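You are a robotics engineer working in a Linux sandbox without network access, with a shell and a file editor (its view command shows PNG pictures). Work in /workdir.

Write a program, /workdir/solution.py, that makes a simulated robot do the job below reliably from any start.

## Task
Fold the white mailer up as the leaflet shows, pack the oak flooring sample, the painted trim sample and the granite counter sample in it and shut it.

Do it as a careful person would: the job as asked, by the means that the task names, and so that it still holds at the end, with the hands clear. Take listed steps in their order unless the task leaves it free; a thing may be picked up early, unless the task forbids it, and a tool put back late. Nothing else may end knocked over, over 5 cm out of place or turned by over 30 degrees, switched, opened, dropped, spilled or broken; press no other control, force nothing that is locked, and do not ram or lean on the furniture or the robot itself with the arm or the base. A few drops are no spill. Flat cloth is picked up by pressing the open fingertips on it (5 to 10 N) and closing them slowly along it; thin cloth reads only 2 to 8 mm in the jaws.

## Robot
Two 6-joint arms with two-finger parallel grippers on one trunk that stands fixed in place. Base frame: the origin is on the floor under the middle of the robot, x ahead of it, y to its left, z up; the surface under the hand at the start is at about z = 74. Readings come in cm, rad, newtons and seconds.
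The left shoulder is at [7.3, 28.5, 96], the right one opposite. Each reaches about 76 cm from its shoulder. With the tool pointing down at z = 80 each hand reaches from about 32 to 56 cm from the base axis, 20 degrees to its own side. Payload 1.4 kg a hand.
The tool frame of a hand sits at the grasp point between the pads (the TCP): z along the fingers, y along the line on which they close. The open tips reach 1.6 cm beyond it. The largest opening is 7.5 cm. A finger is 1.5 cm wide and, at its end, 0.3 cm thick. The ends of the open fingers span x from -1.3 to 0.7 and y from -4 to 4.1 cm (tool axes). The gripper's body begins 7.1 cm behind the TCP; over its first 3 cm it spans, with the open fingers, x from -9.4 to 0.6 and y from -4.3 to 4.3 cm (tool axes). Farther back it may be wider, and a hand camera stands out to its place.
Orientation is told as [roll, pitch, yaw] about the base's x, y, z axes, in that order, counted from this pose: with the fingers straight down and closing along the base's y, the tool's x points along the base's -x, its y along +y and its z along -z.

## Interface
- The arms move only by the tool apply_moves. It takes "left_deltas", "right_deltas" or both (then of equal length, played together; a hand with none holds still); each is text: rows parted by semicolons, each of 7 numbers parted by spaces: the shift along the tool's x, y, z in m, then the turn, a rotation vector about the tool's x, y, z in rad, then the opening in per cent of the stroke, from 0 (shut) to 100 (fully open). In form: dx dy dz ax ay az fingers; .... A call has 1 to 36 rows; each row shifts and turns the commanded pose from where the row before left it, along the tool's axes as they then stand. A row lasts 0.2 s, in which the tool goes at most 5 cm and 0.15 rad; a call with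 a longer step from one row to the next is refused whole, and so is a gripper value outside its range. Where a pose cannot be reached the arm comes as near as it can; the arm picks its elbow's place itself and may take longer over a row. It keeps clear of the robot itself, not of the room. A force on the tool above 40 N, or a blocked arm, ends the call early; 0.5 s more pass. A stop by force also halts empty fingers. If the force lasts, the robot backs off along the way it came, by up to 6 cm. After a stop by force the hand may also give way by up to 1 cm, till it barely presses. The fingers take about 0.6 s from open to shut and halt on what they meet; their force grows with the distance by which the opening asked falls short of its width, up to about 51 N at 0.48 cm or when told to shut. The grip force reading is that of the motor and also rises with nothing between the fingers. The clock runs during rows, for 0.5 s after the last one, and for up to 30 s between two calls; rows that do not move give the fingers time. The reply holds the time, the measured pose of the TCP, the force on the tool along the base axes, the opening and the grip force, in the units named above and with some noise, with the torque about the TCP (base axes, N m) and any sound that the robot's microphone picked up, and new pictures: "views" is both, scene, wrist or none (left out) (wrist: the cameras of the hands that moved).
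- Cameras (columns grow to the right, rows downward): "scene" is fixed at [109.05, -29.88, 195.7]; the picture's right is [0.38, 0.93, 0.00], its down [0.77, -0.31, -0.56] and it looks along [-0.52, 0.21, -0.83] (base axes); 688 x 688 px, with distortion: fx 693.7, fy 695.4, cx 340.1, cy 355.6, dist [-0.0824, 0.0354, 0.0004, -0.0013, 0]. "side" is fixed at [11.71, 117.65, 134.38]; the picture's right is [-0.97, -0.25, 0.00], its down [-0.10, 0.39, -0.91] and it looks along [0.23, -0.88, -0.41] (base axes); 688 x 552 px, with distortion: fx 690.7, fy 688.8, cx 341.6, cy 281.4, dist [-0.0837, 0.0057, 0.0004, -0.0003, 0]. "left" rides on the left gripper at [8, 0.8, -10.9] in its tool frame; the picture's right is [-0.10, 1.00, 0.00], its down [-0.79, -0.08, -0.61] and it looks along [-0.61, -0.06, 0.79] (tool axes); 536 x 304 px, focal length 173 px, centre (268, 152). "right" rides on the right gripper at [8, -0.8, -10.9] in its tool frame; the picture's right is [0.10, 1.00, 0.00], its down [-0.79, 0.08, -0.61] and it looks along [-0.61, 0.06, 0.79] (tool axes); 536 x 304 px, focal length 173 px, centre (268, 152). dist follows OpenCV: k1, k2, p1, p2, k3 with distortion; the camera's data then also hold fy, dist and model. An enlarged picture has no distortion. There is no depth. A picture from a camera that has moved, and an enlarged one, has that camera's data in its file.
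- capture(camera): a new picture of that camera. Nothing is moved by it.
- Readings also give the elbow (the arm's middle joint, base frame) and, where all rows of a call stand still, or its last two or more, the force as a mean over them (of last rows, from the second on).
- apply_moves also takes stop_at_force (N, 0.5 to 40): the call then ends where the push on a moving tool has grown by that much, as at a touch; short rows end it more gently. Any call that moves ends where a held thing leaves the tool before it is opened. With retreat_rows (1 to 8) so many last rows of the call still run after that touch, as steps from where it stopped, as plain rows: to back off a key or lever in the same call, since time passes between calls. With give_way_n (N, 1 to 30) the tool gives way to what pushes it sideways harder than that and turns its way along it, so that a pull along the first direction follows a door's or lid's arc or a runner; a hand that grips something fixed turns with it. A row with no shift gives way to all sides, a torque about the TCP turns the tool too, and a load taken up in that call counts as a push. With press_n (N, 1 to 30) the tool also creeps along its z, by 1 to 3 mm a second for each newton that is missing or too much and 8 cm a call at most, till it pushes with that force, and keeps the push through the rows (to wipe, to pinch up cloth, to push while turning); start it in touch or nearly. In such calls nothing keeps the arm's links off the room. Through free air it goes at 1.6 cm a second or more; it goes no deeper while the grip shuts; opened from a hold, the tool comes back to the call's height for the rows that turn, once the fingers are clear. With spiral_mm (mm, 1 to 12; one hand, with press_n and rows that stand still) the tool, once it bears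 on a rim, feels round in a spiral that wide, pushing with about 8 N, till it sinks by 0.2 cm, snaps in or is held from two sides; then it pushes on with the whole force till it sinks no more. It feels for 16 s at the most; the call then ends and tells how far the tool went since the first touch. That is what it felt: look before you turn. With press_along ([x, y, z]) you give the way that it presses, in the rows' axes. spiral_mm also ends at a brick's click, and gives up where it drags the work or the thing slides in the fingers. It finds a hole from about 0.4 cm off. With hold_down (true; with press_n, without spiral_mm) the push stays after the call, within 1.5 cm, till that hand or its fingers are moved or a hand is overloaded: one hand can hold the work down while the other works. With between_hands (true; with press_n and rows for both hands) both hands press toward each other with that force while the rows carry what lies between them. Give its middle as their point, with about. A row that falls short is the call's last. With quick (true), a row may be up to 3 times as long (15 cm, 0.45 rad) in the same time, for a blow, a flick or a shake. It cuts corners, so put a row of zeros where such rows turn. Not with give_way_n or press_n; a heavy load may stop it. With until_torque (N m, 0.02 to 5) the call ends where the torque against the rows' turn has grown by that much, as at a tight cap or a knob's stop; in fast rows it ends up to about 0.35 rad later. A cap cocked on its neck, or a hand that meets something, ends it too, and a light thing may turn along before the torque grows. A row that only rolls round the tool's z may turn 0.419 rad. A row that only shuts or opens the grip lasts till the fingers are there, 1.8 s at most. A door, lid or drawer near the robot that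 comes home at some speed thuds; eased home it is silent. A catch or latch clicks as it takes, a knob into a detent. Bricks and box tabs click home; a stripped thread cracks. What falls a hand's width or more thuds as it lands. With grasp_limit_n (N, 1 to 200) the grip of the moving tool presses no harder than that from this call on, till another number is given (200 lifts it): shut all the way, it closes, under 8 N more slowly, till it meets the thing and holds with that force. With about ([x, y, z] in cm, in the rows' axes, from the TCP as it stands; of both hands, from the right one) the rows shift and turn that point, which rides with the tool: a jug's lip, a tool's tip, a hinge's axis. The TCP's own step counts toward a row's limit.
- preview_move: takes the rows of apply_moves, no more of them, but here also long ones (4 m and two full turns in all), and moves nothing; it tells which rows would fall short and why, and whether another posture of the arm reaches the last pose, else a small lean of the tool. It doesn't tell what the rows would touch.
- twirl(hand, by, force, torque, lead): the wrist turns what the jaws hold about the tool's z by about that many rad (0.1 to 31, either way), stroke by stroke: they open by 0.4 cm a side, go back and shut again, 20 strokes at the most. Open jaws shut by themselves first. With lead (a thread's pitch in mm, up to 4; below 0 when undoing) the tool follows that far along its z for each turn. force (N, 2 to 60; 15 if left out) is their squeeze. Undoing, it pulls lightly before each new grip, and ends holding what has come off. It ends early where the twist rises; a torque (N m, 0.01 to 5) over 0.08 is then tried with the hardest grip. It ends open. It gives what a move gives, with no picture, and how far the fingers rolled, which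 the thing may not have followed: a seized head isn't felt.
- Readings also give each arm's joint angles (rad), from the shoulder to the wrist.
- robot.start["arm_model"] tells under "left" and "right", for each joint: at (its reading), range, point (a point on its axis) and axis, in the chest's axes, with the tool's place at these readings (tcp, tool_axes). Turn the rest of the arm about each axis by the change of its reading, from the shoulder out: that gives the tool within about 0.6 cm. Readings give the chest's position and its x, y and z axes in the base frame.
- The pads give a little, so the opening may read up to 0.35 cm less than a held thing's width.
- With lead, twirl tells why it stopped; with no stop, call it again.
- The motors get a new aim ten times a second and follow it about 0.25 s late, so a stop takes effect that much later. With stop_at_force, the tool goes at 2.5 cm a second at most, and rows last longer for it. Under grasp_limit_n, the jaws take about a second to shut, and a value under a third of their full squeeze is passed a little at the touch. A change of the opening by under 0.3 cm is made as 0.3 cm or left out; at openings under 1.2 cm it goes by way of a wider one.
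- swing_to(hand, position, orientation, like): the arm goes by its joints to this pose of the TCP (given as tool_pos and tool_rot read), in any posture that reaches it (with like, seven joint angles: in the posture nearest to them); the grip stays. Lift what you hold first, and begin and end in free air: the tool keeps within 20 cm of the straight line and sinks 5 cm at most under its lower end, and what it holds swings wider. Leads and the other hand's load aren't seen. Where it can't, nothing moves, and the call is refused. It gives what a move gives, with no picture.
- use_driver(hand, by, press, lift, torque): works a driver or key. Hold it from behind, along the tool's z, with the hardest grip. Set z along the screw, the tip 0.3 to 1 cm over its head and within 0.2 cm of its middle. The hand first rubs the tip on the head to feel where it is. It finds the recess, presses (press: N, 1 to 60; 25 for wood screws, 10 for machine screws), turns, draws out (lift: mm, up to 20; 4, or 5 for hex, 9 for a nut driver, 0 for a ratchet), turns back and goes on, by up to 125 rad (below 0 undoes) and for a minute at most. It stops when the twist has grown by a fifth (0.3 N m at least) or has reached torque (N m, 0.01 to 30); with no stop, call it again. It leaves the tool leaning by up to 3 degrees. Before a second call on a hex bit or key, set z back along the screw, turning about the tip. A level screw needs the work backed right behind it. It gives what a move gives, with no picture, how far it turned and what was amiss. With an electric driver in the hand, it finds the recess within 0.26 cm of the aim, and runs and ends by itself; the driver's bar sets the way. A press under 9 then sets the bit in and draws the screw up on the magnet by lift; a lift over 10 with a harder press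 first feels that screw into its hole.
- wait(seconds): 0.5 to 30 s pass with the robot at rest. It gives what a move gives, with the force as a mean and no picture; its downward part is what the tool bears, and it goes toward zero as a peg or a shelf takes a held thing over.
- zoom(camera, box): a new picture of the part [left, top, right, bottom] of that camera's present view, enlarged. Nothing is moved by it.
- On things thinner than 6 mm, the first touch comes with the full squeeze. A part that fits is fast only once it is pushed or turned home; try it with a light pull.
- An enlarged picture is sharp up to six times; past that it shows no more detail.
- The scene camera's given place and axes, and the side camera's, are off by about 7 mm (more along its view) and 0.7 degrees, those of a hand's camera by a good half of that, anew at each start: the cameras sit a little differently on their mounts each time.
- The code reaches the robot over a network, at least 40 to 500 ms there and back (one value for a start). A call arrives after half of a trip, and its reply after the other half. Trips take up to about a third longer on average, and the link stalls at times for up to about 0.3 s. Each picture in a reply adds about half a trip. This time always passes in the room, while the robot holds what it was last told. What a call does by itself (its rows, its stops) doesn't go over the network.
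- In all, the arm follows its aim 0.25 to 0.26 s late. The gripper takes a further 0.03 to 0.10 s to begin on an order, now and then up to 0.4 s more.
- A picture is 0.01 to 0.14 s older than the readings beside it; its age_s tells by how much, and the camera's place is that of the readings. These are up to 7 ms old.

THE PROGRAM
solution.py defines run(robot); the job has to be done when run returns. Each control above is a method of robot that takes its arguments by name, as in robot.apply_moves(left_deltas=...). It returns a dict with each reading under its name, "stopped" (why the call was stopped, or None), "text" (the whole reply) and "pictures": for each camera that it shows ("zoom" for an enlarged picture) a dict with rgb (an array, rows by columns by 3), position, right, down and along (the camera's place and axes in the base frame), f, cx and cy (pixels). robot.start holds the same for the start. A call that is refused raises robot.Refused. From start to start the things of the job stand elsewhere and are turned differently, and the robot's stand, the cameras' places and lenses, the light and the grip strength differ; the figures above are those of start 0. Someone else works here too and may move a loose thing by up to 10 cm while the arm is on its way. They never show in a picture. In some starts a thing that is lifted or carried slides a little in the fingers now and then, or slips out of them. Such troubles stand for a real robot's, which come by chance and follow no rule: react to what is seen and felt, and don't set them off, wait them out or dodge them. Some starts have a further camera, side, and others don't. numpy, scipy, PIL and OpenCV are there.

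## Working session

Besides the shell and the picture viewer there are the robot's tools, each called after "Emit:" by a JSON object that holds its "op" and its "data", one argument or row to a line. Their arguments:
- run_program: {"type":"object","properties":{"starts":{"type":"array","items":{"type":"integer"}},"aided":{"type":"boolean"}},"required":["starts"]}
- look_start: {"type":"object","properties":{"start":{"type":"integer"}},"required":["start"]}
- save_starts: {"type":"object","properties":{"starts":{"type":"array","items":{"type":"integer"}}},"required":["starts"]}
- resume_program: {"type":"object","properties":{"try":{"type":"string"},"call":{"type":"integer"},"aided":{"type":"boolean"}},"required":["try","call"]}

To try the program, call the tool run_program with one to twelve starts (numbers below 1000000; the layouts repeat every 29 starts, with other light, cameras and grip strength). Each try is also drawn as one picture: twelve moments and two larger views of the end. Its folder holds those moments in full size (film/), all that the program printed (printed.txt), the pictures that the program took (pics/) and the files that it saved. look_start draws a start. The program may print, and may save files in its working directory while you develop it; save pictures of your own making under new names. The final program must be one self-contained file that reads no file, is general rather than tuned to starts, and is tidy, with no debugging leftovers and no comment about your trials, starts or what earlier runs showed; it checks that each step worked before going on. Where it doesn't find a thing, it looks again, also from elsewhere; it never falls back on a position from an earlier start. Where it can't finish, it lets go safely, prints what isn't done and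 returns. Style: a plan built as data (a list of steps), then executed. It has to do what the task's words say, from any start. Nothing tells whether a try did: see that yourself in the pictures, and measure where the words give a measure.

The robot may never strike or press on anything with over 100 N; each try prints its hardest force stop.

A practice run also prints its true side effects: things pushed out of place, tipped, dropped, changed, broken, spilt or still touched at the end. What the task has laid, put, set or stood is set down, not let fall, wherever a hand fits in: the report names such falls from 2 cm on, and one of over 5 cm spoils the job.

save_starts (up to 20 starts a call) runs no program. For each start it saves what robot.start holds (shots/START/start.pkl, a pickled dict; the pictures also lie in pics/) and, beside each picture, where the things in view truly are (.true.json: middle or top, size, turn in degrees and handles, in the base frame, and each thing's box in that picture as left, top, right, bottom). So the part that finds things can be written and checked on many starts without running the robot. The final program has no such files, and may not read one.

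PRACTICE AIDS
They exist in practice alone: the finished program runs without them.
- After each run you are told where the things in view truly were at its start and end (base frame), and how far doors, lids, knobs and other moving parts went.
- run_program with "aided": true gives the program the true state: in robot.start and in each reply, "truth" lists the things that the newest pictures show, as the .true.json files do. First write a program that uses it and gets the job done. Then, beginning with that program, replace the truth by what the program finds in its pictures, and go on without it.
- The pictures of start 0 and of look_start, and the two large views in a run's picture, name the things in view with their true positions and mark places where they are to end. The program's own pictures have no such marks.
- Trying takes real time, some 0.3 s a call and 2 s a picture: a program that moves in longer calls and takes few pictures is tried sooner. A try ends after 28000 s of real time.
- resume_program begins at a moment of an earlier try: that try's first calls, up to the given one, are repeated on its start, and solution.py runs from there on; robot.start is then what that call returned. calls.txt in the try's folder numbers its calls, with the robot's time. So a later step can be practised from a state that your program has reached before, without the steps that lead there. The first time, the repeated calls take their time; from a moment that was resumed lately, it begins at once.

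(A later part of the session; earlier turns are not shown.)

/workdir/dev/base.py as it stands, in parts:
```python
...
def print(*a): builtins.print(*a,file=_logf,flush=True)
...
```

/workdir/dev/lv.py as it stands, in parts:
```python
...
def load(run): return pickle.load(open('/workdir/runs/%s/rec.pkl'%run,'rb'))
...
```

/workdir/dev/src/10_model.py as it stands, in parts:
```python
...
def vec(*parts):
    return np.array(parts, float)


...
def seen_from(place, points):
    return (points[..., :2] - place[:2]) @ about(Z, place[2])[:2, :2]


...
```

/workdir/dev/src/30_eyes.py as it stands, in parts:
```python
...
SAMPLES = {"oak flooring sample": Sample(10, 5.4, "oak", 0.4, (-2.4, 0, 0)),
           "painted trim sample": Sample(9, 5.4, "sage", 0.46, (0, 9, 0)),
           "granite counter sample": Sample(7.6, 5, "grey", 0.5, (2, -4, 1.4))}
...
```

```bash
cd /workdir/dev; cat exp/off.py; cat exp/head.py; diff -r /workdir/bak/src_070 src
```

```text
_leave, _by, done_off = Job.leave_in_box, Job.by_box, set()
def leave(self, name, grip):
    if name in done_off: return _leave(self, name, grip)
    done_off.add(name); k = list(SAMPLES).index(name); sign = (-1) ** (k + int(abs(self.rig.robot.start['left_tool_pos'][0]) * 100)) if grip.lean < 30 else -1
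    off = sign * (2.7, 3.0, 3.6)[k]; log('     OFF', name[:5], off * grip.side)
    self.by_box = lambda g, x, y, b: _by(self, g, x, y + off, b)
    try:
        self.convey(name, grip.side, self.grip_key(self.by_box(grip, 0, 0, 16), 5, 0, pace=1.8)); _leave(self, name, grip)
    finally: del self.by_box
Job.leave_in_box = leave
TRIES = 5


# ================================================================ development only
import pickle, traceback, time, os
np.set_printoptions(suppress=True, precision=1, linewidth=250)
def log(*a):
    open('log.txt', 'a').write(' '.join(str(x) for x in a) + '\n')
def short(n): return ''.join(w[0] for w in n.split()) if ' ' in n else n
class Tap:
    """Records every call."""
    def __init__(s, robot): s.r = robot; s.start = robot.start; s.Refused = robot.Refused; s.n = 0; s.rec = []; s.T = {}; s.looks = []; s.t = 0; s.pics = 0; s.keep('start', {}, robot.start)
    def keep(s, name, kw, r):
        s.rec.append((name, kw, {k: v for k, v in r.items() if k != 'pictures'})); s.t = r.get('t', s.t)
        for t in r.get('truth') or []: s.T[t['name'].replace('white mailer ', '').replace('lid wing', 'wing').replace('tuck flap', 'tuck')] = (s.n, t)
    def dump(s): pickle.dump((s.rec, s.looks), open('rec.pkl', 'wb'))
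    def __getattr__(s, name):
        f = getattr(s.r, name)
        def call(**kw):
            r = f(**kw); s.n += 1; s.keep(name, kw, r)
            extra = [l for l in r['text'].split('\n') if not l.startswith(('t:', 'left_', 'right_', 'chest', 'truth', 'stops so far')) and 'pics/' not in l and 'joints allow' not in l and l.strip()]
            if extra and name not in ('zoom', 'capture'): log('     call', s.n, '|'.join(extra)[:200])
            return r
        return call
import sys
def caller():
    f = sys._getframe(2); names = []
    while f:
        if isinstance(f.f_locals.get('self'), Hands) and f.f_code.co_name not in ('look', '<genexpr>'): names.append(f.f_code.co_name)
        f = f.f_back
    return '<'.join(names[:2])
_accept, _update, _find, _perform, _run, _back = Eyes.accept, Eyes.update, Eyes.find, perform, run, Job.back_off
shown = {}
def accept(self, fit): self.last = fit; return _accept(self, fit)
def update(self, *a):
    R = self.rig.robot; prior = self.state.copy(), self.covariance.copy(); t0 = time.process_time(); ok = _update(self, *a); f = self.last; out = []
    for c in CREASES:
        v = f.state[ENTRY[c]]; n, t = R.T.get(c, (-9, {})); t = t.get('now') if n > R.n - 4 else None
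        if abs(v - shown.get(c, 0)) > 6 or t is not None and abs(v - t) > 7 and abs(t - shown.get(c + 't', 0)) > 5: shown[c] = v; shown[c + 't'] = t or 0; out.append('%s=%.0f%s' % (short(c), v, '' if t is None else '(%.0f)' % t))
    b = R.T.get('white mailer', (0, None))[1]; d = f.state[PLACE] - vec(*b['centre'][:2], wrapped(b['yaw'] + 90)) if b else 0
    log('  L%d c%d t%.0f %s' % (len(R.looks), R.n, R.t, caller()), 'q%.2f%s' % (f.share, '' if ok else ' LOST'), f.state[PLACE], 'd', d, *out, *(['tilt %.0f' % b['tilt']] if b and (b.get('tilt') or 0) > 3 else []), *(['cpu %.1f' % (time.process_time() - t0)] if time.process_time() - t0 > 2.5 else []))
    R.looks.append(dict(call=R.n, tag=caller(), prior=prior, state=f.state.copy(), args=a, arms={s: (m.joints.copy(), m.gap) for s, m in self.rig.arms.items()}, views=[(cv2.imencode('.jpg', v.rgb, [1, 97, cv2.IMWRITE_JPEG_SAMPLING_FACTOR, cv2.IMWRITE_JPEG_SAMPLING_FACTOR_444])[1], v.f, v.centre, v.position, v.axes, v.part, v.errors) for v in self.views]))
    return ok
def find(self, name, *a):
    ok = _find(self, name, *a); t = self.rig.robot.T.get(name, (0, None))[1]; p = self.samples.get(name, np.zeros(3))
    log('     find', name[:5], p if ok else 'NONE', *(['d', vec(*(p[:2] - t['centre'][:2]), wrapped(p[2] - t['yaw'], 180))] if t else [])); return ok
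def snapshot(job):
    E = job.eyes
    return dict(arms={s: {**m.__dict__, 'key': tuple(m.key)} for s, m in job.arms.items()}, eyes={k: v for k, v in E.__dict__.items() if k not in ('rig', 'views', 'tables', 'last', 'scene')},
                scene={**E.scene, 'rgb': E.scene['rgb'].shape}, job={k: v for k, v in job.__dict__.items() if k not in ('rig', 'arms', 'eyes', 'way_back')}, shown=dict(shown))
states = {}
def perform(job, step, troubles):
    R = job.rig.robot
    def action(job, *a):
        log('==', step.what, *(['attempt', job.attempt] if job.attempt else []), 'call', R.n, 't%.0f' % R.t)
        if step in PLAN: states[R.n] = pickle.dumps({**snapshot(job), 'step': step.what}); pickle.dump(states, open('states.pkl', 'wb'))
        try: step.action(job, *a)
        except troubles as e:
            tb = traceback.extract_tb(e.__traceback__)
            log('  TROUBLE', e, '@', '>'.join(f.name for f in tb[1:] if f.name != 'require'), 'call', R.n, *['| %s tip %s gap %.2f F %s' % (NAME[s][0], job.tip(s), m.gap, m.force) for s, m in job.arms.items()]); raise
        finally: R.dump()
        if step.action is Job.choose_places: log('     work', job.work, 'bench', job.bench)
    if STOP and step.what.startswith(STOP): raise KeyboardInterrupt
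    return _perform(job, step._replace(action=action, tries=min(step.tries, TRIES)), troubles)
Eyes.accept, Eyes.update, Eyes.find = accept, update, find
STATE, STOP, TRIES = None, None, 9
def run(robot):
    R = Tap(robot)
    try:
        if STATE is None: return _run(R)
        S = pickle.loads(STATE); job = Job.__new__(Job); job.rig = Rig(R); job.arms = job.rig.arms; job.eyes = E = Eyes.__new__(Eyes); job.way_back = []
        job.__dict__.update(S['job']); E.__dict__.update(S['eyes'], rig=job.rig, views=[], tables=[], scene={**S['scene'], 'rgb': np.zeros(S['scene']['rgb'], np.uint8)}); shown.update(S['shown'])
        for s, a in S['arms'].items(): job.arms[s].__dict__.update({**a, 'key': Key(*a['key'])})
        for step in PLAN[[p.what for p in PLAN].index(S['step']):]:
            if perform(job, step, (Trouble, robot.Refused)): return log('GAVE UP')
    except KeyboardInterrupt: log('STOP')
    except Exception: log(traceback.format_exc())
    finally: R.dump(); log('END t%.0f calls %d' % (R.t, R.n))
_fib = Eyes.find_in_box
def fib(self, name, side, height):
    r = _fib(self, name, side, height); T = self.rig.robot.T; t, b = T.get(name, (0, None))[1], T.get('white mailer', (0, None))[1]
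    log('     in box', name[:5], r, *(['true', seen_from(vec(*b['centre'][:2], b['yaw'] + 90), vec(*t['centre'][:2])), 'z %.1f' % t['centre'][2], 'tilt', t.get('tilt')] if t and b else [])); return r
Eyes.find_in_box = fib
diff -r /workdir/bak/src_070/30_eyes.py src/30_eyes.py
3c3,4
< Sample = namedtuple("Sample", "length width colour least_match")
---
> Sample = namedtuple("Sample", "length width colour least_match contrast")
> Sample.__doc__ = "A sample's size, its look beside the table's wood, and how its colour stands out from the box's shaded inside."
5,6c6,8
< SAMPLES = {"oak flooring sample": Sample(10, 5.4, "oak", 0.4), "painted trim sample": Sample(9, 5.4, "sage", 0.46),
<            "granite counter sample": Sample(7.6, 5, "grey", 0.5)}
---
> SAMPLES = {"oak flooring sample": Sample(10, 5.4, "oak", 0.4, (-2.4, 0, 0)),
>            "painted trim sample": Sample(9, 5.4, "sage", 0.46, (0, 9, 0)),
>            "granite counter sample": Sample(7.6, 5, "grey", 0.5, (2, -4, 1.4))}
281a284,297
> 
>     def find_in_box(self, name, side, height):
>         """Where a hand's camera shows a sample that lies at a height in the box, in the box's frame; or None."""
>         view, cells = self.views[SIDES.index(side)], GRID + (height + 0.9 * THICKNESS) * Z
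>         pixels, depths = view.project(cells, self.state)
>         at_rim = cells + (view.position - cells) * (TABLE + 7.2 - cells[..., 2:]) / (view.position[2] - cells[..., 2:])
>         shown = view.shows(pixels, depths) & (np.abs(seen_from(self.place, np.array([cells, at_rim]))) < (5.2, 8.5)).all((0, 3))
>         if shown.sum() < 200:
>             return None
>         contrast = view.sample(view.colours, pixels) @ SAMPLES[name].contrast
>         evidence = shown * np.clip(2 * (contrast - np.percentile(contrast[shown], 35)) - 1, -1, 1)
>         turns = self.place[2] + np.arange(70, 111, 5)
>         place, score = best_place([matches(evidence, [placed(sample_outline(name), (0, 0, turn))]) for turn in turns], turns, self.place, 5)
>         return seen_from(self.place, place) if score > 0.38 else None
diff -r /workdir/bak/src_070/45_samples.py src/45_samples.py
58,59c58,59
<         self.table = self.work = self.bench = None
<         self.way_back, self.over_box = [], False
---
>         self.table = self.work = self.bench = self.grip_over_box = None
>         self.way_back = []
180c180,181
<         self.way_back += [(side, key) for key in keys]
---
>         if self.way_back:
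>             self.way_back += [(side, key) for key in keys]
217c218
<             self.over_box = False
---
>             self.grip_over_box = None
diff -r /workdir/bak/src_070/50_steps.py src/50_steps.py
317a318,334
>     def by_box(self, grip, x, y, bank):
>         """The grip on a sample that lies along the box, at a point of the box's frame toward the hand's own side."""
>         place = self.eyes.place
>         return grip._replace(place=vec(*placed((x, y * grip.side), place), place[2]), bank=bank)
> 
>     def passing_key(self, grip, y, gap):
>         """The key with which a hand passes over the box's walls, clear of the standing lid."""
>         return self.grip_key(self.by_box(grip, -1, y, 16), 9, gap)
> 
>     def stack_height(self):
>         return CARD + THICKNESS * (len(SAMPLES) - len(self.eyes.samples))
> 
>     def leave_in_box(self, name, grip):
>         inside, gap = self.by_box(grip, 0, 0, 8), SAMPLES[name].width + 0.5
>         self.set_down(name, inside, self.stack_height(), gap)
>         self.move(grip.side, self.grip_key(inside, 4.5, gap, pace=2), self.grip_key(self.by_box(grip, -1, 0, 16), 6.5, gap, pace=2))
> 
324d340
<         beside = grip._replace(place=vec(*placed((-1, 20 * grip.side), self.eyes.place), self.eyes.place[2]))
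326c342
<         self.convey(name, grip.side, *self.skim(grip, beside))
---
>         self.convey(name, grip.side, *self.skim(grip, self.by_box(grip, -1, 20, 0)))
330,337c346,366
<         above, inside = (grip._replace(place=self.eyes.place, bank=bank) for bank in (16, 8))
<         beside, gap = beside._replace(bank=16), SAMPLES[name].width + 0.5
<         self.convey(name, grip.side, self.grip_key(beside, 9, 0))
<         self.over_box = True
<         self.convey(name, grip.side, self.grip_key(above, 9, 0), self.grip_key(above, 5, 0, pace=1.8))
<         self.set_down(name, inside, CARD + THICKNESS * (len(SAMPLES) - len(self.eyes.samples)), gap)
<         self.move(grip.side, self.grip_key(inside, 4.5, gap, pace=2), self.grip_key(above, 6.5, gap, pace=2),
<                   self.grip_key(above, 9, gap), self.grip_key(beside, 9, gap))
---
>         self.convey(name, grip.side, self.passing_key(grip, 20, 0))
>         self.grip_over_box = grip._replace(lean=PACKING_LEANS[0])
>         self.convey(name, grip.side, self.passing_key(grip, 0, 0), self.grip_key(self.by_box(grip, 0, 0, 16), 5, 0, pace=1.8))
>         self.leave_in_box(name, grip)
> 
>     def centre(self, name, grip):
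>         """Looks for a sample in the box, and takes it to the middle if a wing of the lid would come down on it."""
>         height, gap = self.stack_height(), SAMPLES[name].width + 1.3
>         for _ in range(3):
>             self.move(grip.side, self.passing_key(grip, 0, 3))
>             self.look()
>             found = self.eyes.find_in_box(name, grip.side, height)
>             require(found is not None or self.attempt, "the %s does not show in the box" % name)
>             if found is None or abs(found[1]) + SAMPLES[name].length / 2 < 7.1 or self.attempt > 3:
>                 return self.move(grip.side, self.passing_key(grip, 20, 3))
>             there = self.by_box(grip, min(found[0], 1.3) - 0.8, np.clip(found[1], -3, 3) * grip.side, 8)
>             self.move(grip.side, self.grip_key(there, height + 2.5, gap, pace=1.8), self.grip_key(there, height, gap, pace=1),
>                       *[self.grip_key(there, height, 0)] * 3, self.grip_key(there, height + 1, 0, pace=1), grasp_limit_n=60)
>             self.check_load(name, grip.side)
>             self.leave_in_box(name, grip)
>         raise Trouble("the %s lies where a wing would come down on it" % name)
342,343c371,375
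<         if not (self.over_box and self.lies_in_box(name)):
<             self.over_box = False
---
>         if self.grip_over_box and self.lies_in_box(name):
>             self.rest(10)
>             self.travel({self.grip_over_box.side: self.passing_key(self.grip_over_box, 20, 3)})
>         else:
>             self.grip_over_box = None
345c377,378
<         self.over_box = False
---
>         self.centre(name, self.grip_over_box)
>         self.grip_over_box = None
```

```bash
cd /workdir/dev; sed -n 1,260p src/45_samples.py
```

```text
# ---------------------------------------------------------------- room to work in, and the samples

Grip = namedtuple("Grip", "side place lean bank", defaults=[0])
Grip.__doc__ = """A hand across a sample; the place is that of a mailer whose floor the sample would lie on, lengthwise.

The hand leans along the sample, and banks away from the lid.
"""
PACKING_LEANS, ALL_LEANS = (25, 32, 40), (12, 0, 25, 32, 40, -8, -16, -25)
# The fingers' turns for hooking a sample, by lean and roll, and how much worse than the others each one bites.
HOOKS = [(tool(0, lean) @ about(Z, roll), drawback) for lean, roll, drawback in (
    (20, 0, 0), (32, 0, 0), (40, 0, 0), (47, 0, 0), (-10, 60, 0), (-30, 60, 0), (50, 30, 1), (52, 70, 3.5))]


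def rim_points(name, place):
    """Points round a sample at a place."""
    outline = placed(sample_outline(name), place)
    return np.vstack(np.linspace(outline, np.roll(outline, 1, 0), 5, endpoint=False))


def cells_at(cells, points):
    rows, columns = (np.clip(np.round((points[..., n] - GRID[0, 0, n]) / CELL), 0, cells.shape[n] - 1).astype(int) for n in (0, 1))
    return cells[rows, columns]


def room_in(cells):
    """For each cell, the distance to the nearest one that is not free; below 0 within those."""
    inside, outside = (cv2.distanceTransform(np.uint8(part), cv2.DIST_L2, 5) for part in (cells, ~cells))
    return CELL * (inside - outside)


def way(start, end, count):
    """Places from one to another that keep a blank's far end back as long as they can."""
    places, shares = np.linspace(start, end, count), np.linspace(0, 1, count)
    places[:, 0] = start[0] + (end[0] - start[0]) * (shares ** 2 if end[0] > start[0] else 1 - (1 - shares) ** 2)
    return places


def strokes(name):
    """Straight pushes on a sample's sides, in its own frame: the fingertip's two ends, and the sample's places cm by cm."""
    for turn, (depth, span) in zip((0, 90, 180, 270), [SAMPLES[name][:2], SAMPLES[name][1::-1]] * 2):
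        for offset, veer, _ in corners(np.linspace(2 - span / 2, span / 2 - 2, 3), (-25, 0, 25), 0):
            point, start = placed([(-depth / 2, offset), (-depth / 2 - 1.6, offset)], (0, 0, turn))
            step, places = placed(X, (0, 0, turn + veer)), [np.zeros(3)]
            while len(places) < 8 and abs(places[-1][2] - veer) < 35:
                lever = vec(*(point - places[-1][:2]), 0)
                spin = cross(lever, (*step, 0)) / (np.hypot(depth, span) ** 2 / 13 + lever @ lever)
                point = point + step
                places.append(places[-1] + (*step, 0) - cross(spin, lever) + np.degrees(spin))
                if len(places) > 3:
                    yield (start, start + len(places) * step), np.array(places)


class Tidier(Hands):
    """Chooses where to work, and handles the samples."""

    def __init__(self, robot):
        super().__init__(robot)
        self.table = self.work = self.bench = self.grip_over_box = None
        self.way_back = []

    def choose_places(self):
        """Finds the things, and places for the blank and for the box where both arms reach well and the table is bare.

        Where the table has no room for the whole blank, a side flap may hang over its edge.
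        """
        def fitting(points, wanted):
            def cost(place):
                return np.maximum(0, 1 - cells_at(room, placed(points, place))).sum() + np.abs(place - wanted) @ (2, 1, 1)

            return min(corners(np.arange(34.5, 42.1, 0.5), np.arange(-14, 15), (-8, -4, 0, 4, 8)), key=cost)

        self.locate(*SAMPLES)
        self.table = self.eyes.free_table()
        room, (along, across, _) = room_in(self.table), MARK_POINT.T
        for rim in (MARK_POINT[along > -7], MARK_POINT[(along > 4) & (np.abs(across) < 19)]):
            self.work = x, y, heading = fitting(rim, (36.5, 0, 0))
            if cells_at(room, placed(rim, self.work)).min() > -4:
                self.bench = fitting(corners(np.arange(-5, 6, 2), (-9, 9), 0), (max(38, x + 1), y / 2, 2 * heading))
                return
        raise Trouble("the table has no room for the blank where both arms reach")

    def needed_room(self):
        """The cells that the blank passes over, and those beside it that the hands need."""
        beside = vec((-13, 27), (11, 27), (11, -27), (-13, -27))
        return (footprint([placed(panel.outline, place) for panel in PANELS.values()
                           for place in (*way(self.eyes.place, self.work, 6), self.bench)], 1.5)
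                | footprint([placed(beside, place) for place in (self.work, self.bench)])
                | (np.abs(seen_from(self.bench, GRID)[..., 1]) < 20))

    def side_of(self, place):
        return LEFT if place[1] > self.bench[1] else RIGHT

    def bare_table(self, name):
        """The cells that are free for a sample."""
        return self.table & ~footprint([self.eyes.outline(other) for other in self.eyes.samples if other != name], 1)

    def grip_key(self, grip, height, gap=FULL_GAP, **more):
        at = (grip.bank / 10, 0, 0.25 + 0.55 * abs(sin(grip.lean)) + 2.7 * sin(grip.bank) + height)
        return self.key(grip.side, at, about(Y, -grip.bank) @ tool(-90, grip.lean), gap, place=grip.place, **more)

    def standing_rims(self):
        rims = self.eyes.rims()
        return rims[rims[:, 2] > TABLE + 1.2]

    def ease_at(self, name, side, key):
        """The room that a hand has at a key by a sample, with the mailer and the other samples round it."""
        others = [np.c_[rim_points(other, place), np.full(20, TABLE + THICKNESS)]
                  for other, place in self.eyes.samples.items() if other != name]
        return min(self.ease(side, key, key._replace(position=key.position + 6 * Z)),
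                   clearance(key, self.standing_rims()) - 1.5, *(clearance(key, points) - 0.4 for points in others))

    def best_grip(self, name, place, leans):
        """The easiest grip on a sample at a place, with the first of the leans that leaves room enough; or None."""
        side = self.side_of(place)
        grips = [Grip(side, vec(*place[:2], wrapped(place[2] + turn - 90 * side) + 90 * side), lean)
                 for lean in leans for turn in (90, -90)]
        eases = [min(1, self.ease_at(name, side, self.grip_key(grip, 0))) for grip in grips]
        return grips[np.argmax(eases)] if max(eases) > 0 else None

    def parking(self, name, grip, keep_out):
        """The grip with which to put a sample down, near by, where it is out of the way and easy to pack."""
        arm, room = self.arms[grip.side], room_in(self.bare_table(name) & ~keep_out)
        places = corners(np.arange(25, 58, 1.5), grip.side * np.arange(22, 67, 1.5), np.arange(-30, 151, 30) * grip.side)
        rooms = np.array([cells_at(room, placed(rim_points(name, (0, 0, 90)), place)).min() for place in places])
        costs = (np.linalg.norm(places[:, :2] - grip.place[:2], axis=1) + np.abs(places[:, 2] - grip.place[2]) / 20
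                 + 12 * np.maximum(0, 2.5 - rooms) + np.maximum(0, np.linalg.norm(places[:, :2] - arm.base[:2], axis=1) - 44))
        for place in places[np.argsort(costs)[:300]]:
            goal, later = grip._replace(place=place), self.best_grip(name, place + (0, 0, 90), PACKING_LEANS[:1])
            if (later and self.ease_at(name, goal.side, self.grip_key(goal, 0)) > 0.3
                    and self.ease(later.side, self.grip_key(later, 0), self.grip_key(later, 6)) > 1.2):
                return goal
        raise Trouble("there is no room for the " + name)

    def find_sample(self, name, around=13):
        """Looks for a sample where it should be, or else all over the table; tells whether the first look found it."""
        self.eyes.look(name, around)
        found = self.eyes.find_again(name, around)
        if not found:
            self.locate(name)
        return found

    def travel_over_table(self, side, key):
        """Takes one hand to a key beside the mailer, round its standing parts."""
        if self.eyes.rims()[:, 2].max() > TABLE + 9:
            self.rest(10)
        self.travel({side: key}, 7)

    def approach(self, name, side, key):
        """Brings a hand to a key over a sample; tells whether that still lies where it was seen."""
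        before = self.eyes.samples[name]
        self.travel_over_table(side, key)
        if not self.find_sample(name):
            self.travel_over_table(side, key)
        return np.linalg.norm((self.eyes.samples[name] - before) * (1, 1, 0.125)) < 2.5

    def hover(self, name, *choices):
        """Brings a hand over a sample, with one of the first choice of leans that allows a grip; gives the grip or None."""
        def choose():
            return next(filter(None, (self.best_grip(name, self.eyes.samples[name], leans) for leans in choices)), None)

        for _ in range(4):
            grip, before = choose(), self.eyes.samples[name]
            if grip is None:
                return None
            if self.approach(name, grip.side, self.grip_key(grip, 6)):
                return grip._replace(place=grip.place + self.eyes.samples[name] - before)
        raise Trouble("the %s does not stay where it is seen" % name)

    def grasp(self, name, grip):
        self.move(grip.side, self.grip_key(grip, 3), self.grip_key(grip, 0, pace=1.2), *[self.grip_key(grip, 0, 0)] * 3, grasp_limit_n=60)
        self.check_load(name, grip.side)
        self.way_back = [(grip.side, self.arms[grip.side].key)]

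    def check_load(self, name, side):
        require(abs(self.arms[side].gap - SAMPLES[name].width) < 0.7, "the %s is not in the jaws" % name)

    def convey(self, name, side, *keys):
        self.move(side, *keys, carrying=True)
        self.check_load(name, side)
        if self.way_back:
            self.way_back += [(side, key) for key in keys]

    def skim(self, grip, goal):
        """Keys that take a sample to above another place, just high enough to clear the others.

        Where the straight way brings the hand near the robot's beam or the mailer, it swerves, or turns late or early.
        """
        def path(swerve, powers):
            places = grip.place + (goal.place - grip.place) * shares ** powers + grip.side * swerve * sin(180 * shares) * Y
            return [self.grip_key(grip._replace(place=place), 2.3, 0) for place in places]

        def lack(keys):
            rooms = vec(*(min(self.ease(grip.side, key), clearance(key, standing) - 1.5) for key in keys))
            return np.square(np.maximum(0, 1.8 - rooms)).sum()

        shares, standing = np.linspace(0, 1, 3 + int(apart(grip.place, goal.place) / 3))[:, None], self.standing_rims()
        ways = [(swerve, powers) for swerve in (0, 4, 8) for powers in vec((1, 1, 1), (1, 1, 2.5), (0.4, 1, 1), (0.4, 1, 2), (1, 1, 0.45))]
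        return [self.grip_key(grip, 2.3, 0, pace=1.2), *path(*min(ways, key=lambda way: way[0] / 8 + lack(path(*way))))]

    def set_down(self, name, grip, height, gap):
        """Lowers the sample till it bears on what is at that height, and opens the jaws."""
        low = self.grip_key(grip, height, 0, pace=0.6)
        self.convey(name, grip.side, self.grip_key(grip, height + 1, 0, pace=1.8))
        for force in (3, 6):
            self.convey(name, grip.side, low, low._replace(push=-force * Z))
            rest = (self.arms[grip.side].pose()[0] - low.position)[2]
            if rest < 0.5:
                break
        require(height + rest < 4.8, "the %s does not go down" % name)
        self.way_back = []
        self.move(grip.side, *[self.grip_key(grip, height + max(0, rest), gap)] * 4)

    def put_back(self):
        """Takes a sample that is still in the jaws back to where it came from."""
        keys, self.way_back = self.way_back, []
        if keys and self.arms[keys[0][0]].gap > 4:
            self.move(keys[0][0], *(key._replace(pace=1.5) for _, key in keys[::-1]))
            self.grip_over_box = None

    def hook_key(self, side, point, hook, height=0, **more):
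        """The key with the fingertips at a point of the table, leaning on the line from the shoulder."""
        heading = np.degrees(np.arctan2(*(point - self.arms[side].base[:2])[::-1]))
        return self.key(side, (0, 0, 0.4 + height), hook, place=(*point, heading), **more)

    def best_stroke(self, name, side):
        """The push within reach that takes a sample over bare table farthest toward where it is easily gripped."""
        def cost(start, path):
            places = [vec(*placed(on, place), place[2] + on[2]) for on in path[2:]]
            room = min(cells_at(rooms, placed(start, place)), *(cells_at(rooms, rim_points(name, on)).min() for on in places))
            away = places[-1][:2] - self.arms[side].base[:2]
            askew = abs(placed(Y, (0, 0, places[-1][2])) @ unit(away))
            return abs(np.linalg.norm(away) - 42) + 2 * askew + 2 * max(0, 0.5 - room)

        place = self.eyes.samples[name]
        rooms = room_in(self.bare_table(name) & ~footprint([placed(panel.outline, self.eyes.place) for panel in PANELS.values()]))
        pushes = [(cost(ends[0], path), ends, path[-1]) for ends, path in strokes(name)]
        choices = [(price + drawback, ends, hook, goal) for price, ends, goal in pushes for hook, drawback in HOOKS]
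        for _, ends, hook, goal in sorted(choices, key=lambda choice: choice[0])[:len(choices) // 2]:
            keys = [self.hook_key(side, end, hook) for end in placed(ends, place)]
            if self.ease(side, *keys) > -0.4 and min(self.ease_at(name, side, key) for key in keys) > -0.4:
                return ends, hook, goal
        raise Trouble("the %s is out of reach" % name)

    def nudge(self, name):
        """Hooks the shut fingers behind a sample that no grip reaches, and pushes it some way along the table."""
        def key(point, height=0, **more):
            return self.hook_key(side, point, hook, height, **more)

        def drawn_back(point):
            high = key(point, 2, gap=FULL_GAP)
            return high._replace(position=high.position - 8 * high.turn[:, 2])

        side = self.side_of(self.eyes.samples[name])
        ends, hook, goal = self.best_stroke(name, side)
        if self.approach(name, side, drawn_back(placed(ends[0], self.eyes.samples[name]))):
            place = self.eyes.samples[name]
            start, end = placed(ends, place)
            self.move(side, key(start, 3.5), key(start, pace=0.9),
                      *(key(point, push=-2.5 * Z, pace=0.9) for point in (start, start, start, end, end)),
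                      key(end), key(end, 4), drawn_back(end))
```

```bash
cd /workdir/dev; sed -n 300,400p src/50_steps.py; cat src/60_plan.py; cat build.sh
```

```text
        self.seat_side(side)
        self.look(side, outer_wall=(90, 2), wall_top=(87, 2), inner_wall=(93, 2), front_ear=(90, 2), back_ear=(90, 2))

    def place_box(self, slack=3):
        """Has the open box standing free, where both hands reach it."""
        if apart(self.eyes.place, self.bench) > slack:
            if not self.holds:
                self.hold_side(self.side_of(self.eyes.place))
            self.carry(list(self.holds), self.bench)
        if self.holds:
            self.release(*SIDES)
            self.look()
        require(min(self.eyes.angle("outer wall", side) for side in SIDES) > 75, "a side has come open")

    def lies_in_box(self, name):
        """Whether a sample that has left the jaws over the box is nowhere on the table."""
        return name in self.survey(name) or (np.abs(seen_from(self.eyes.place, self.eyes.samples[name])) < (6, 9)).all()

    def by_box(self, grip, x, y, bank):
        """The grip on a sample that lies along the box, at a point of the box's frame toward the hand's own side."""
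        place = self.eyes.place
        return grip._replace(place=vec(*placed((x, y * grip.side), place), place[2]), bank=bank)

    def passing_key(self, grip, y, gap):
        """The key with which a hand passes over the box's walls, clear of the standing lid."""
        return self.grip_key(self.by_box(grip, -1, y, 16), 9, gap)

    def stack_height(self):
        return CARD + THICKNESS * (len(SAMPLES) - len(self.eyes.samples))

    def leave_in_box(self, name, grip):
        inside, gap = self.by_box(grip, 0, 0, 8), SAMPLES[name].width + 0.5
        self.set_down(name, inside, self.stack_height(), gap)
        self.move(grip.side, self.grip_key(inside, 4.5, gap, pace=2), self.grip_key(self.by_box(grip, -1, 0, 16), 6.5, gap, pace=2))

    def lay_in(self, name):
        grip = self.hover(name, PACKING_LEANS)
        if grip is None:
            self.shift(name, self.needed_room())
            raise Trouble("the %s lies awkwardly" % name)
        require(apart(self.eyes.place, self.bench) < 4, "the box has been moved")
        self.grasp(name, grip)
        self.convey(name, grip.side, *self.skim(grip, self.by_box(grip, -1, 20, 0)))
        self.rig.settle(grip.side)
        self.look()
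        require(apart(self.eyes.place, self.bench) < 4, "the box has been moved")
        self.convey(name, grip.side, self.passing_key(grip, 20, 0))
        self.grip_over_box = grip._replace(lean=PACKING_LEANS[0])
        self.convey(name, grip.side, self.passing_key(grip, 0, 0), self.grip_key(self.by_box(grip, 0, 0, 16), 5, 0, pace=1.8))
        self.leave_in_box(name, grip)

    def centre(self, name, grip):
        """Looks for a sample in the box, and takes it to the middle if a wing of the lid would come down on it."""
        height, gap = self.stack_height(), SAMPLES[name].width + 1.3
        for _ in range(3):
            self.move(grip.side, self.passing_key(grip, 0, 3))
            self.look()
            found = self.eyes.find_in_box(name, grip.side, height)
            require(found is not None or self.attempt, "the %s does not show in the box" % name)
            if found is None or abs(found[1]) + SAMPLES[name].length / 2 < 7.1 or self.attempt > 3:
                return self.move(grip.side, self.passing_key(grip, 20, 3))
            there = self.by_box(grip, min(found[0], 1.3) - 0.8, np.clip(found[1], -3, 3) * grip.side, 8)
            self.move(grip.side, self.grip_key(there, height + 2.5, gap, pace=1.8), self.grip_key(there, height, gap, pace=1),
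                      *[self.grip_key(there, height, 0)] * 3, self.grip_key(there, height + 1, 0, pace=1), grasp_limit_n=60)
            self.check_load(name, grip.side)
            self.leave_in_box(name, grip)
        raise Trouble("the %s lies where a wing would come down on it" % name)

    def pack(self, name):
        """Lays a sample in the box, on top of those that are there."""
        self.place_box()
        if self.grip_over_box and self.lies_in_box(name):
            self.rest(10)
            self.travel({self.grip_over_box.side: self.passing_key(self.grip_over_box, 20, 3)})
        else:
            self.grip_over_box = None
            self.lay_in(name)
        self.centre(name, self.grip_over_box)
        self.grip_over_box = None
        del self.eyes.samples[name]

    def on_lid(self, tilt, bend, beyond, y):
        """A point on the tuck, or for `beyond` below 0 on the lid, with the lid tilted forward from upright."""
        angle = tilt + bend * (beyond > 0)
        hinge = vec(5.4, y, 7.2)
        return hinge + 10.39 * vec(-sin(tilt), 0, cos(tilt)) + beyond * vec(-sin(angle), 0, cos(angle))

    def lid_tilt(self):
        return self.eyes.angle("back wall") + self.eyes.angle("lid") - 90

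    def hold_lid(self, side):
        """Clamps the lid's edge together with the flat wing beside it."""
        def clamp(tilt, y, gap, **more):
            return self.key(side, self.on_lid(tilt, 0, -6.3, y), about(Y, -tilt) @ tool(-89, 73), gap, **more)

        self.reach({side: clamp(self.lid_tilt(), 16, 5), -side: self.wing_key(-side, -15, 10, 1)}, 14)
        tilt = self.lid_tilt()
        self.move(side, clamp(tilt, 7.2, 5, pace=2), *[clamp(tilt, 7.2, 0)] * 3, clamp(0, 7.2, 0, push=-5 * Z), grasp_limit_n=200)
        self.note_hold(side, "lid", 0.12, 0.6)
        self.look(lid=(0, 4))

# ---------------------------------------------------------------- the plan

Step = namedtuple("Step", "what action arguments tries", defaults=[(), 4])

PLAN = [
    Step("find the mailer and the samples", Job.choose_places, tries=2),
    Step("make room for the folding", Job.make_room, tries=6),
    Step("lay out the blank", Job.lay_out_blank, (1,)),
    Step("crease the left back ear", Job.fold_back_ear, (LEFT,), 8),
    Step("crease the left inner wall", Job.lift_inner_wall, (LEFT,), 8),
    Step("crease the right back ear", Job.fold_back_ear, (RIGHT,), 8),
    Step("crease the right inner wall", Job.lift_inner_wall, (RIGHT,), 8),
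    Step("stand the front wall up", Job.stand_front_wall, tries=6),
    Step("fold the right front ear in", Job.fold_front_ear, (RIGHT,)),
    Step("fold the left front ear in", Job.fold_front_ear, (LEFT,)),
    Step("raise the back wall", Job.raise_back_wall),
    Step("roll the left side over and lock it", Job.lock_side, (LEFT,)),
    Step("roll the right side over and lock it", Job.lock_side, (RIGHT,)),
    Step("stand the box free", Job.place_box, (1,)),
    *(Step("pack the " + name, Job.pack, (name,), 6) for name in SAMPLES),
    Step("fold the tuck", Job.fold_tuck),
    Step("fold the wings", Job.fold_wings),
    Step("shut the lid", Job.shut_lid),
]


def perform(job, step, troubles):
    """Tries a step till its check holds; gives what was last amiss, or None."""
    for job.attempt in range(step.tries):
        try:
            if job.attempt:
                job.back_off()
            return step.action(job, *step.arguments)
        except troubles as trouble:
            amiss = str(trouble)
    return amiss


def run(robot):
    job, troubles = Job(robot), (Trouble, robot.Refused)
    for number, step in enumerate(PLAN):
        amiss = perform(job, step, troubles)
        if amiss:
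            perform(job, Step("let go", Job.back_off, (True,), 2), troubles)
            print("Could not %s: %s. Not done: %s." % (step.what, amiss, "; ".join(left.what for left in PLAN[number:])))
            return
    print("The mailer is folded, packed and shut.")
#!/bin/bash
# usage: build.sh final | build.sh ['python lines appended to the dev build']
cd /workdir/dev
if [ "$1" = final ]; then cat src/*.py > ../solution.py; else (cat src/*.py exp/head.py; [ -n "$RES" ] && python3 resume.py ${RES/:/ }; echo "$1") > ../solution.py; fi
python3 -m py_compile ../solution.py && wc -l ../solution.py
```

```bash
cd /workdir/dev; cat ver.py; ls /workdir/runs | awk -F_ '{print $1}' | uniq -c | tail -15; grep -h "in box" /workdir/runs/072_*/log.txt | head -40
```

```text
"""ver.py RUN: true end state of aided runs, from the last truths"""
import sys,glob,pickle,numpy as np
for d in sorted(glob.glob('/workdir/runs/%s_start*'%sys.argv[1]),key=lambda d:int(d.split('start')[1])):
    rec,_=pickle.load(open(d+'/rec.pkl','rb')); T={}
    for n,(_,_,r) in enumerate(rec):
        for t in r.get('truth') or []: T[t['name'].replace('white mailer ','')]=(n-len(rec),t)
    b=np.array(T['white mailer'][1]['centre']); L=open(d+'/log.txt').read()
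    print(d[14:],'L%d'%(int(d.split('start')[1])%29),*['%s %.1f/%.1f'%(k[:3],np.linalg.norm((t['centre']-b)[:2]),t['centre'][2]) for k,(n,t) in T.items() if k.endswith(' sample')],
      *['%s=%.0f(%d)'%(k[:5],T[k][1]['now'],T[k][0]) for k in('lid','tuck flap') if k in T],'troubles',L.count('TROUBLE'),'stops',L.count('passed its limit')//2,open(d+'/printed.txt').read()[:50].strip())
      1 059
     12 060
     12 061
     12 062
      2 063
      1 064
      1 065
      1 066
      1 067
      1 068
     12 069
     12 070
      1 071
      8 072
      6 073
```

```bash
cd /workdir/dev; cat inbox.py; sed -n 1,140p src/30_eyes.py
```

```text
from lv import *
import glob,re
def cases(pattern):
    for d in sorted(glob.glob('/workdir/runs/'+pattern)):
        run=d.split('/')[-1]; rec,looks=load(run); txt=open(d+'/log.txt').read()
        steps=[(int(m[2]),m[1]) for m in re.finditer(r'== (.*?) call (\d+)',txt)]
        for L in looks:
            if re.match('lay_in|check_in|centre',L['tag']):
                sides=[s for s in SIDES if 2.5<L['arms'][s][1]<3.5]
                if not sides: continue
                step=[s for c,s in steps if c<L['call']][-1]; name=[k for k in SAMPLES if k in step][0]
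                for n in range(L['call'],0,-1):
                    T={t['name']:t for t in rec[n][2].get('truth') or []}
                    if name in T and 'white mailer' in T: break
                b=T['white mailer']; pl=vec(*b['centre'][:2],b['yaw']+90)
                yield run,L,sides[0],name,vec(*seen_from(pl,vec(*T[name]['centre'][:2])),wrapped(T[name]['yaw']-b['yaw'],180))
if __name__=='__main__':
    ims=[]
    for run,L,side,name,true in cases(sys.argv[1]):
        im=cv2.imdecode(L['views'][SIDES.index(side)][0],1)[:200,130:406,::-1]; im=np.ascontiguousarray(im); cv2.putText(im,run[9:]+' '+name[:3],(3,16),0,0.55,(0,255,255),2); ims.append(im)
    while len(ims)%6: ims.append(ims[0]*0)
    cv2.imwrite('/workdir/pics/m.png',np.vstack([np.hstack(ims[i:i+6]) for i in range(0,len(ims),6)]))
# ---------------------------------------------------------------- finding things on the table

Sample = namedtuple("Sample", "length width colour least_match contrast")
Sample.__doc__ = "A sample's size, its look beside the table's wood, and how its colour stands out from the box's shaded inside."
THICKNESS = 1.6
SAMPLES = {"oak flooring sample": Sample(10, 5.4, "oak", 0.4, (-2.4, 0, 0)),
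           "painted trim sample": Sample(9, 5.4, "sage", 0.46, (0, 9, 0)),
           "granite counter sample": Sample(7.6, 5, "grey", 0.5, (2, -4, 1.4))}
COLOURS = {"wood": ((0, 0, 0), (0.11, 0.03, 0.5)), "grey": ((0.42, 0, 0), (0.14, 0.045, 0.6)),
           "oak": ((-0.08, -0.07, -0.6), (0.25, 0.025, 0.32)), "sage": ((0.47, 0.12, 0), (0.14, 0.05, 0.5))}


def likeness(colours, kind):
    mean, spread = COLOURS[kind]
    return np.exp(-np.sum(((colours - mean) / spread) ** 2, 2) / 2)


def sample_outline(name):
    return vec((1, 1), (-1, 1), (-1, -1), (1, -1)) * SAMPLES[name][:2] / 2


def footprint(outlines, margin=0.0, origin=GRID[0, 0, :2], shape=GRID.shape[:2]):
    """The table's cells that the outlines, grown by the margin, cover."""
    cells = np.zeros(shape, np.uint8)
    for outline in outlines:
        cv2.fillPoly(cells, [np.int32(np.round((outline[:, 1::-1] - origin[::-1]) / CELL * 16))], 1, shift=4)
    return cv2.distanceTransform(1 - cells, cv2.DIST_L2, 5) * CELL <= margin


def matches(evidence, outlines):
    """For each cell: how well a patch of these outlines round it, with a clear rim, agrees with the evidence (-1 to 1)."""
    half = int(min(45, np.abs(np.vstack(outlines)).max()) / CELL) + 6
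    body, grown = (footprint(outlines, margin, vec(-half, -half) * CELL, (2 * half + 1,) * 2) for margin in (0, 2))
    rim = grown & ~body
    return cv2.filter2D(np.float32(evidence), -1, np.float32(body / body.sum() - rim / rim.sum()) / 2, borderType=cv2.BORDER_CONSTANT)


def best_place(scores, turns, near, radius):
    """The place and score of the peak in the maps, one for each turn, within a radius of a point."""
    scores = np.array(scores) * (np.linalg.norm(GRID[..., :2] - near[:2], axis=2) < radius)
    top = np.unravel_index(scores.argmax(), scores.shape)
    close = np.argwhere(scores >= scores[top] - 0.025)
    close = close[np.abs(close[:, 1:] - top[1:]).max(1) < 4]
    turn = turns[top[0]] + wrapped(turns[close[:, 0]] - turns[top[0]], 180).mean()
    return vec(*GRID[close[:, 1], close[:, 2], :2].mean(0), turn), scores[top]


def shadow(state, camera):
    """The panels' outlines as a camera sees them against the table, from the mailer's place."""
    outlines = [panel.outline @ turn.T + shift for panel, turn, shift in zip(PANELS.values(), *panel_frames(state[PLACE], state[ANGLES]))]
    return [(camera + (points - camera) * (camera[2] - TABLE) / np.maximum(2, camera[2] - points[:, 2:]))[:, :2] - state[:2]
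            for points in outlines]


def camera_axes(picture):
    return Rotation.from_matrix(np.column_stack([picture[axis] for axis in ("right", "down", "along")])).as_matrix()


def mount_error(picture, position, axes, gap):
    """How far a hand's camera sits off its given place in the tool's axes, by the open fingertips; None if they don't show."""
    centre, equations = vec(picture["cx"], picture["cy"]), []
    for finger in SIDES:
        tip = (vec(0.55, finger * (gap / 2 + 0.17), 1.6) - position) @ axes
        left, top = np.round(tip[:2] / tip[2] * picture["f"] + centre).astype(int) - 14
        patch = cv2.resize(np.float32(picture["rgb"][top:top + 29, left:left + 29, 0]), None, fx=4, fy=4, interpolation=cv2.INTER_CUBIC)
        dark, light = np.percentile(patch, (4, 70))
        blobs = cv2.connectedComponents(np.uint8(patch < (dark + light) / 2))[1]
        rows, columns = np.nonzero(blobs == np.bincount(blobs[-1], blobs[-1] > 0).argmax())
        if light < 2 * dark or rows.min() == 0:
            return None
        u, v = (vec(columns[rows < rows.min() + 6].mean(), rows.min() + 4) / 4 - 0.375 + (left, top) - centre) / picture["f"]
        equations += [(1, 0, -u, tip[0] - u * tip[2]), (0, 1, -v, tip[1] - v * tip[2])]
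    error, misfit = np.linalg.lstsq(np.array(equations)[:, :3], np.array(equations)[:, 3], rcond=None)[:2]
    return axes @ error if misfit[0] < 0.02 else None


def forgotten(state, covariance, part, mean, spreads):
    """The state and its covariance with all that was learnt of one part put aside for a new guess."""
    state, covariance = state.copy(), covariance.copy()
    covariance[part] = covariance[:, part] = 0
    state[part], covariance[part, part] = mean, np.diag(np.square(spreads))
    return state, covariance


Fit = namedtuple("Fit", "merit share state covariance doubts at_odds")
Fit.__doc__ = """A fit's merit, the share of the cut edges that it meets, its result,
the creases whose panels it misses and whether it misses most of what one of the views shows."""


class Eyes:
    """Keeps track of the mailer, the samples, the free table and the errors of the arms' readings."""

    JOINT_ERROR, SCENE_ERROR = vec(0.5, 0.5, 0.6, 1.2, 1.1, 1.6), vec(0.7, 0.7, 0.7, 0.7, 0.7, 1.5)
    DRIFT = np.r_[1.2, 1.2, 4, np.full(len(CREASES), 2), np.tile(0.4 * JOINT_ERROR, 2), np.full(6, 0.02)]

    def __init__(self, rig):
        self.rig, self.views, self.tables, self.samples = rig, [], [], {}
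        self.state = np.r_[38, np.zeros(STATE_SIZE - 1)]
        self.covariance = np.diag(np.r_[self.DRIFT[PLACE], np.ones(len(CREASES)), np.tile(self.JOINT_ERROR, 2), self.SCENE_ERROR] ** 2)
        self.scene = rig.robot.start["pictures"]["scene"]
        self.mounts, self.mount_errors = {}, {side: [] for side in SIDES}
        for side, arm in rig.arms.items():
            picture, (position, turn) = rig.robot.start["pictures"][arm.name], arm.reading
            self.mounts[side] = (picture["position"] - position) @ turn, turn.T @ camera_axes(picture)
            self.hand_view(side, picture)

    @property
    def place(self):
        return self.state[PLACE].copy()

    def angle(self, crease, side=None):
        return self.state[ENTRY[sided(side, crease)]]

    def rolled(self, side):
        return sum(self.angle(crease, side) for crease in ("outer wall", "wall top", "inner wall")) > 200

    def point(self, part, x, y):
        """Where a point of the flat blank has got to with its panel, in the mailer's frame."""
        turn, shift = (frames[PARTS.index(part)] for frames in panel_frames(np.zeros(3), self.state[ANGLES]))
        return turn @ vec(x, y, CARD / 2) + shift - TABLE * Z

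    def inner_rise(self, side):
        """How steeply an inner wall's edge stands off the flat side's last crease."""
        _, y, z = self.point(sided(side, "inner wall"), 0, side * 23.8)
        return np.degrees(np.arctan2(z - CARD / 2, side * y - 16.9))

    def rims(self):
        """Points along all the mailer's edges."""
        turns, shifts = panel_frames(self.place, self.state[ANGLES])
        return apply(turns[MARK_PANEL], MARK_POINT) + shifts[MARK_PANEL]

    def hand_view(self, side, picture):
        arm, (position, axes), errors = self.rig.arms[side], self.mounts[side], self.mount_errors[side]
        error = mount_error(picture, position, axes, arm.gap) if arm.gap > 7 else None
        errors += [] if error is None else [error]
        shift = camera_axes(picture) @ axes.T @ np.median(errors or [np.zeros(3)], 0)
        return View(picture, picture["position"] + shift, camera_axes(picture), ERRORS[side], screws(*arm.chain(arm.joints)[2:]))

    def scene_view(self, middle, radius):
        """The fixed camera's view of a ball."""
```

```bash
cd /workdir/dev; cat > ydist.py <<'E'
from lv import *
import glob,re
for pat in sys.argv[1:]:
  Ys=[]
  for d in sorted(glob.glob('/workdir/runs/%s_start*'%pat)):
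    try: rec,_=pickle.load(open(d+'/rec.pkl','rb'))
    except Exception: continue
    T={}
    for n,(_,_,r) in enumerate(rec):
        tt={t['name']:t for t in r.get('truth') or []}
        if 'white mailer' in tt:
            b=tt['white mailer']; pl=vec(*b['centre'][:2],b['yaw']+90)
            for k in SAMPLES:
                if k in tt:
                    p=seen_from(pl,vec(*tt[k]['centre'][:2]))
                    if abs(p[0])<5 and abs(p[1])<8: T[k]=p
    if len(T)==3: Ys.append([T[k] for k in SAMPLES])
  Ys=np.array(Ys)
  if len(Ys): print(pat,'oakY',np.round(Ys[:,0,1],1),'\n    trimY',np.round(Ys[:,1,1],1),'\n    granY',np.round(Ys[:,2,1],1),'\n   X',np.round(Ys[:,:,0].mean(0),1),np.round(Ys[:,:,0].std(0),1))
E
python3 ydist.py 060 061 062 069 072; python3 inbox.py '073_*'
```

```text
060 oakY [ 0.2 -0.   1.3  0.1 -0.1 -0.2  0.7  0.2  0.3 -0.1  0.3] 
    trimY [ 0.1  0.3 -0.1  0.1  0.4  0.1  0.3 -0.5 -0.8  0.3  1. ] 
    granY [ 0.5 -0.1 -0.  -0.  -0.3 -0.1 -0.5 -0.8 -0.3 -0.4 -0.2] 
   X [1.  0.7 0.9] [0.2 0.2 0.3]
061 oakY [ 0.2  0.6 -0.3  0.1  0.5  0.   0.4  0.3 -0.2  0.5 -0.4  0.6] 
    trimY [ 0.1 -0.4 -0.3 -0.8  0.5 -0.7  0.2 -0.3  0.1 -0.7 -0.1  0.2] 
    granY [ 0.  -0.3 -0.6 -0.8 -0.3 -1.  -0.8 -0.  -0.4 -0.5  0.   0.1] 
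   X [0.8 0.6 0.6] [0.3 0.2 0.2]
062 oakY [ 0.6  0.3  0.6  1.5  0.1 -0.2  1.1  0.   0.2  0.4  0.   0.9] 
    trimY [ 0.2  0.8 -0.2  0.3  0.  -0.2 -0.6  0.3 -0.5  0.3  0.5 -1.2] 
    granY [ 0.8 -0.  -0.4  0.   0.5 -0.3 -0.1  0.1 -0.4  0.   0.3 -1.4] 
   X [0.9 0.7 0.6] [0.2 0.3 0.3]
069 oakY [-0.7 -0.9 -0.  -0.   0.3 -0.1  0.7  0.6 -0.3 -0.2 -1.2 -0.6] 
    trimY [ 0.2  0.2  0.4  0.3 -0.3  0.   0.7 -0.3  0.5 -0.3 -0.3 -0.2] 
    granY [-0.8 -0.1 -0.6  0.2 -0.1 -0.3 -0.8  0.1 -0.5 -0.2 -1.5 -1.1] 
   X [1.  0.5 0.6] [0.3 0.4 0.8]
072 oakY [ 0.9 -1.   0.3  0.  -0.4 -0.3 -0.3  0.1] 
    trimY [-0.3  0.  -0.2  1.1 -0.4  0.3 -0.3 -0.6] 
    granY [-0.3  0.  -0.3 -0.5  0.3 -0.3 -0.   0.8] 
   X [1.1 0.7 0.5] [0.1 0.2 0.2]
```

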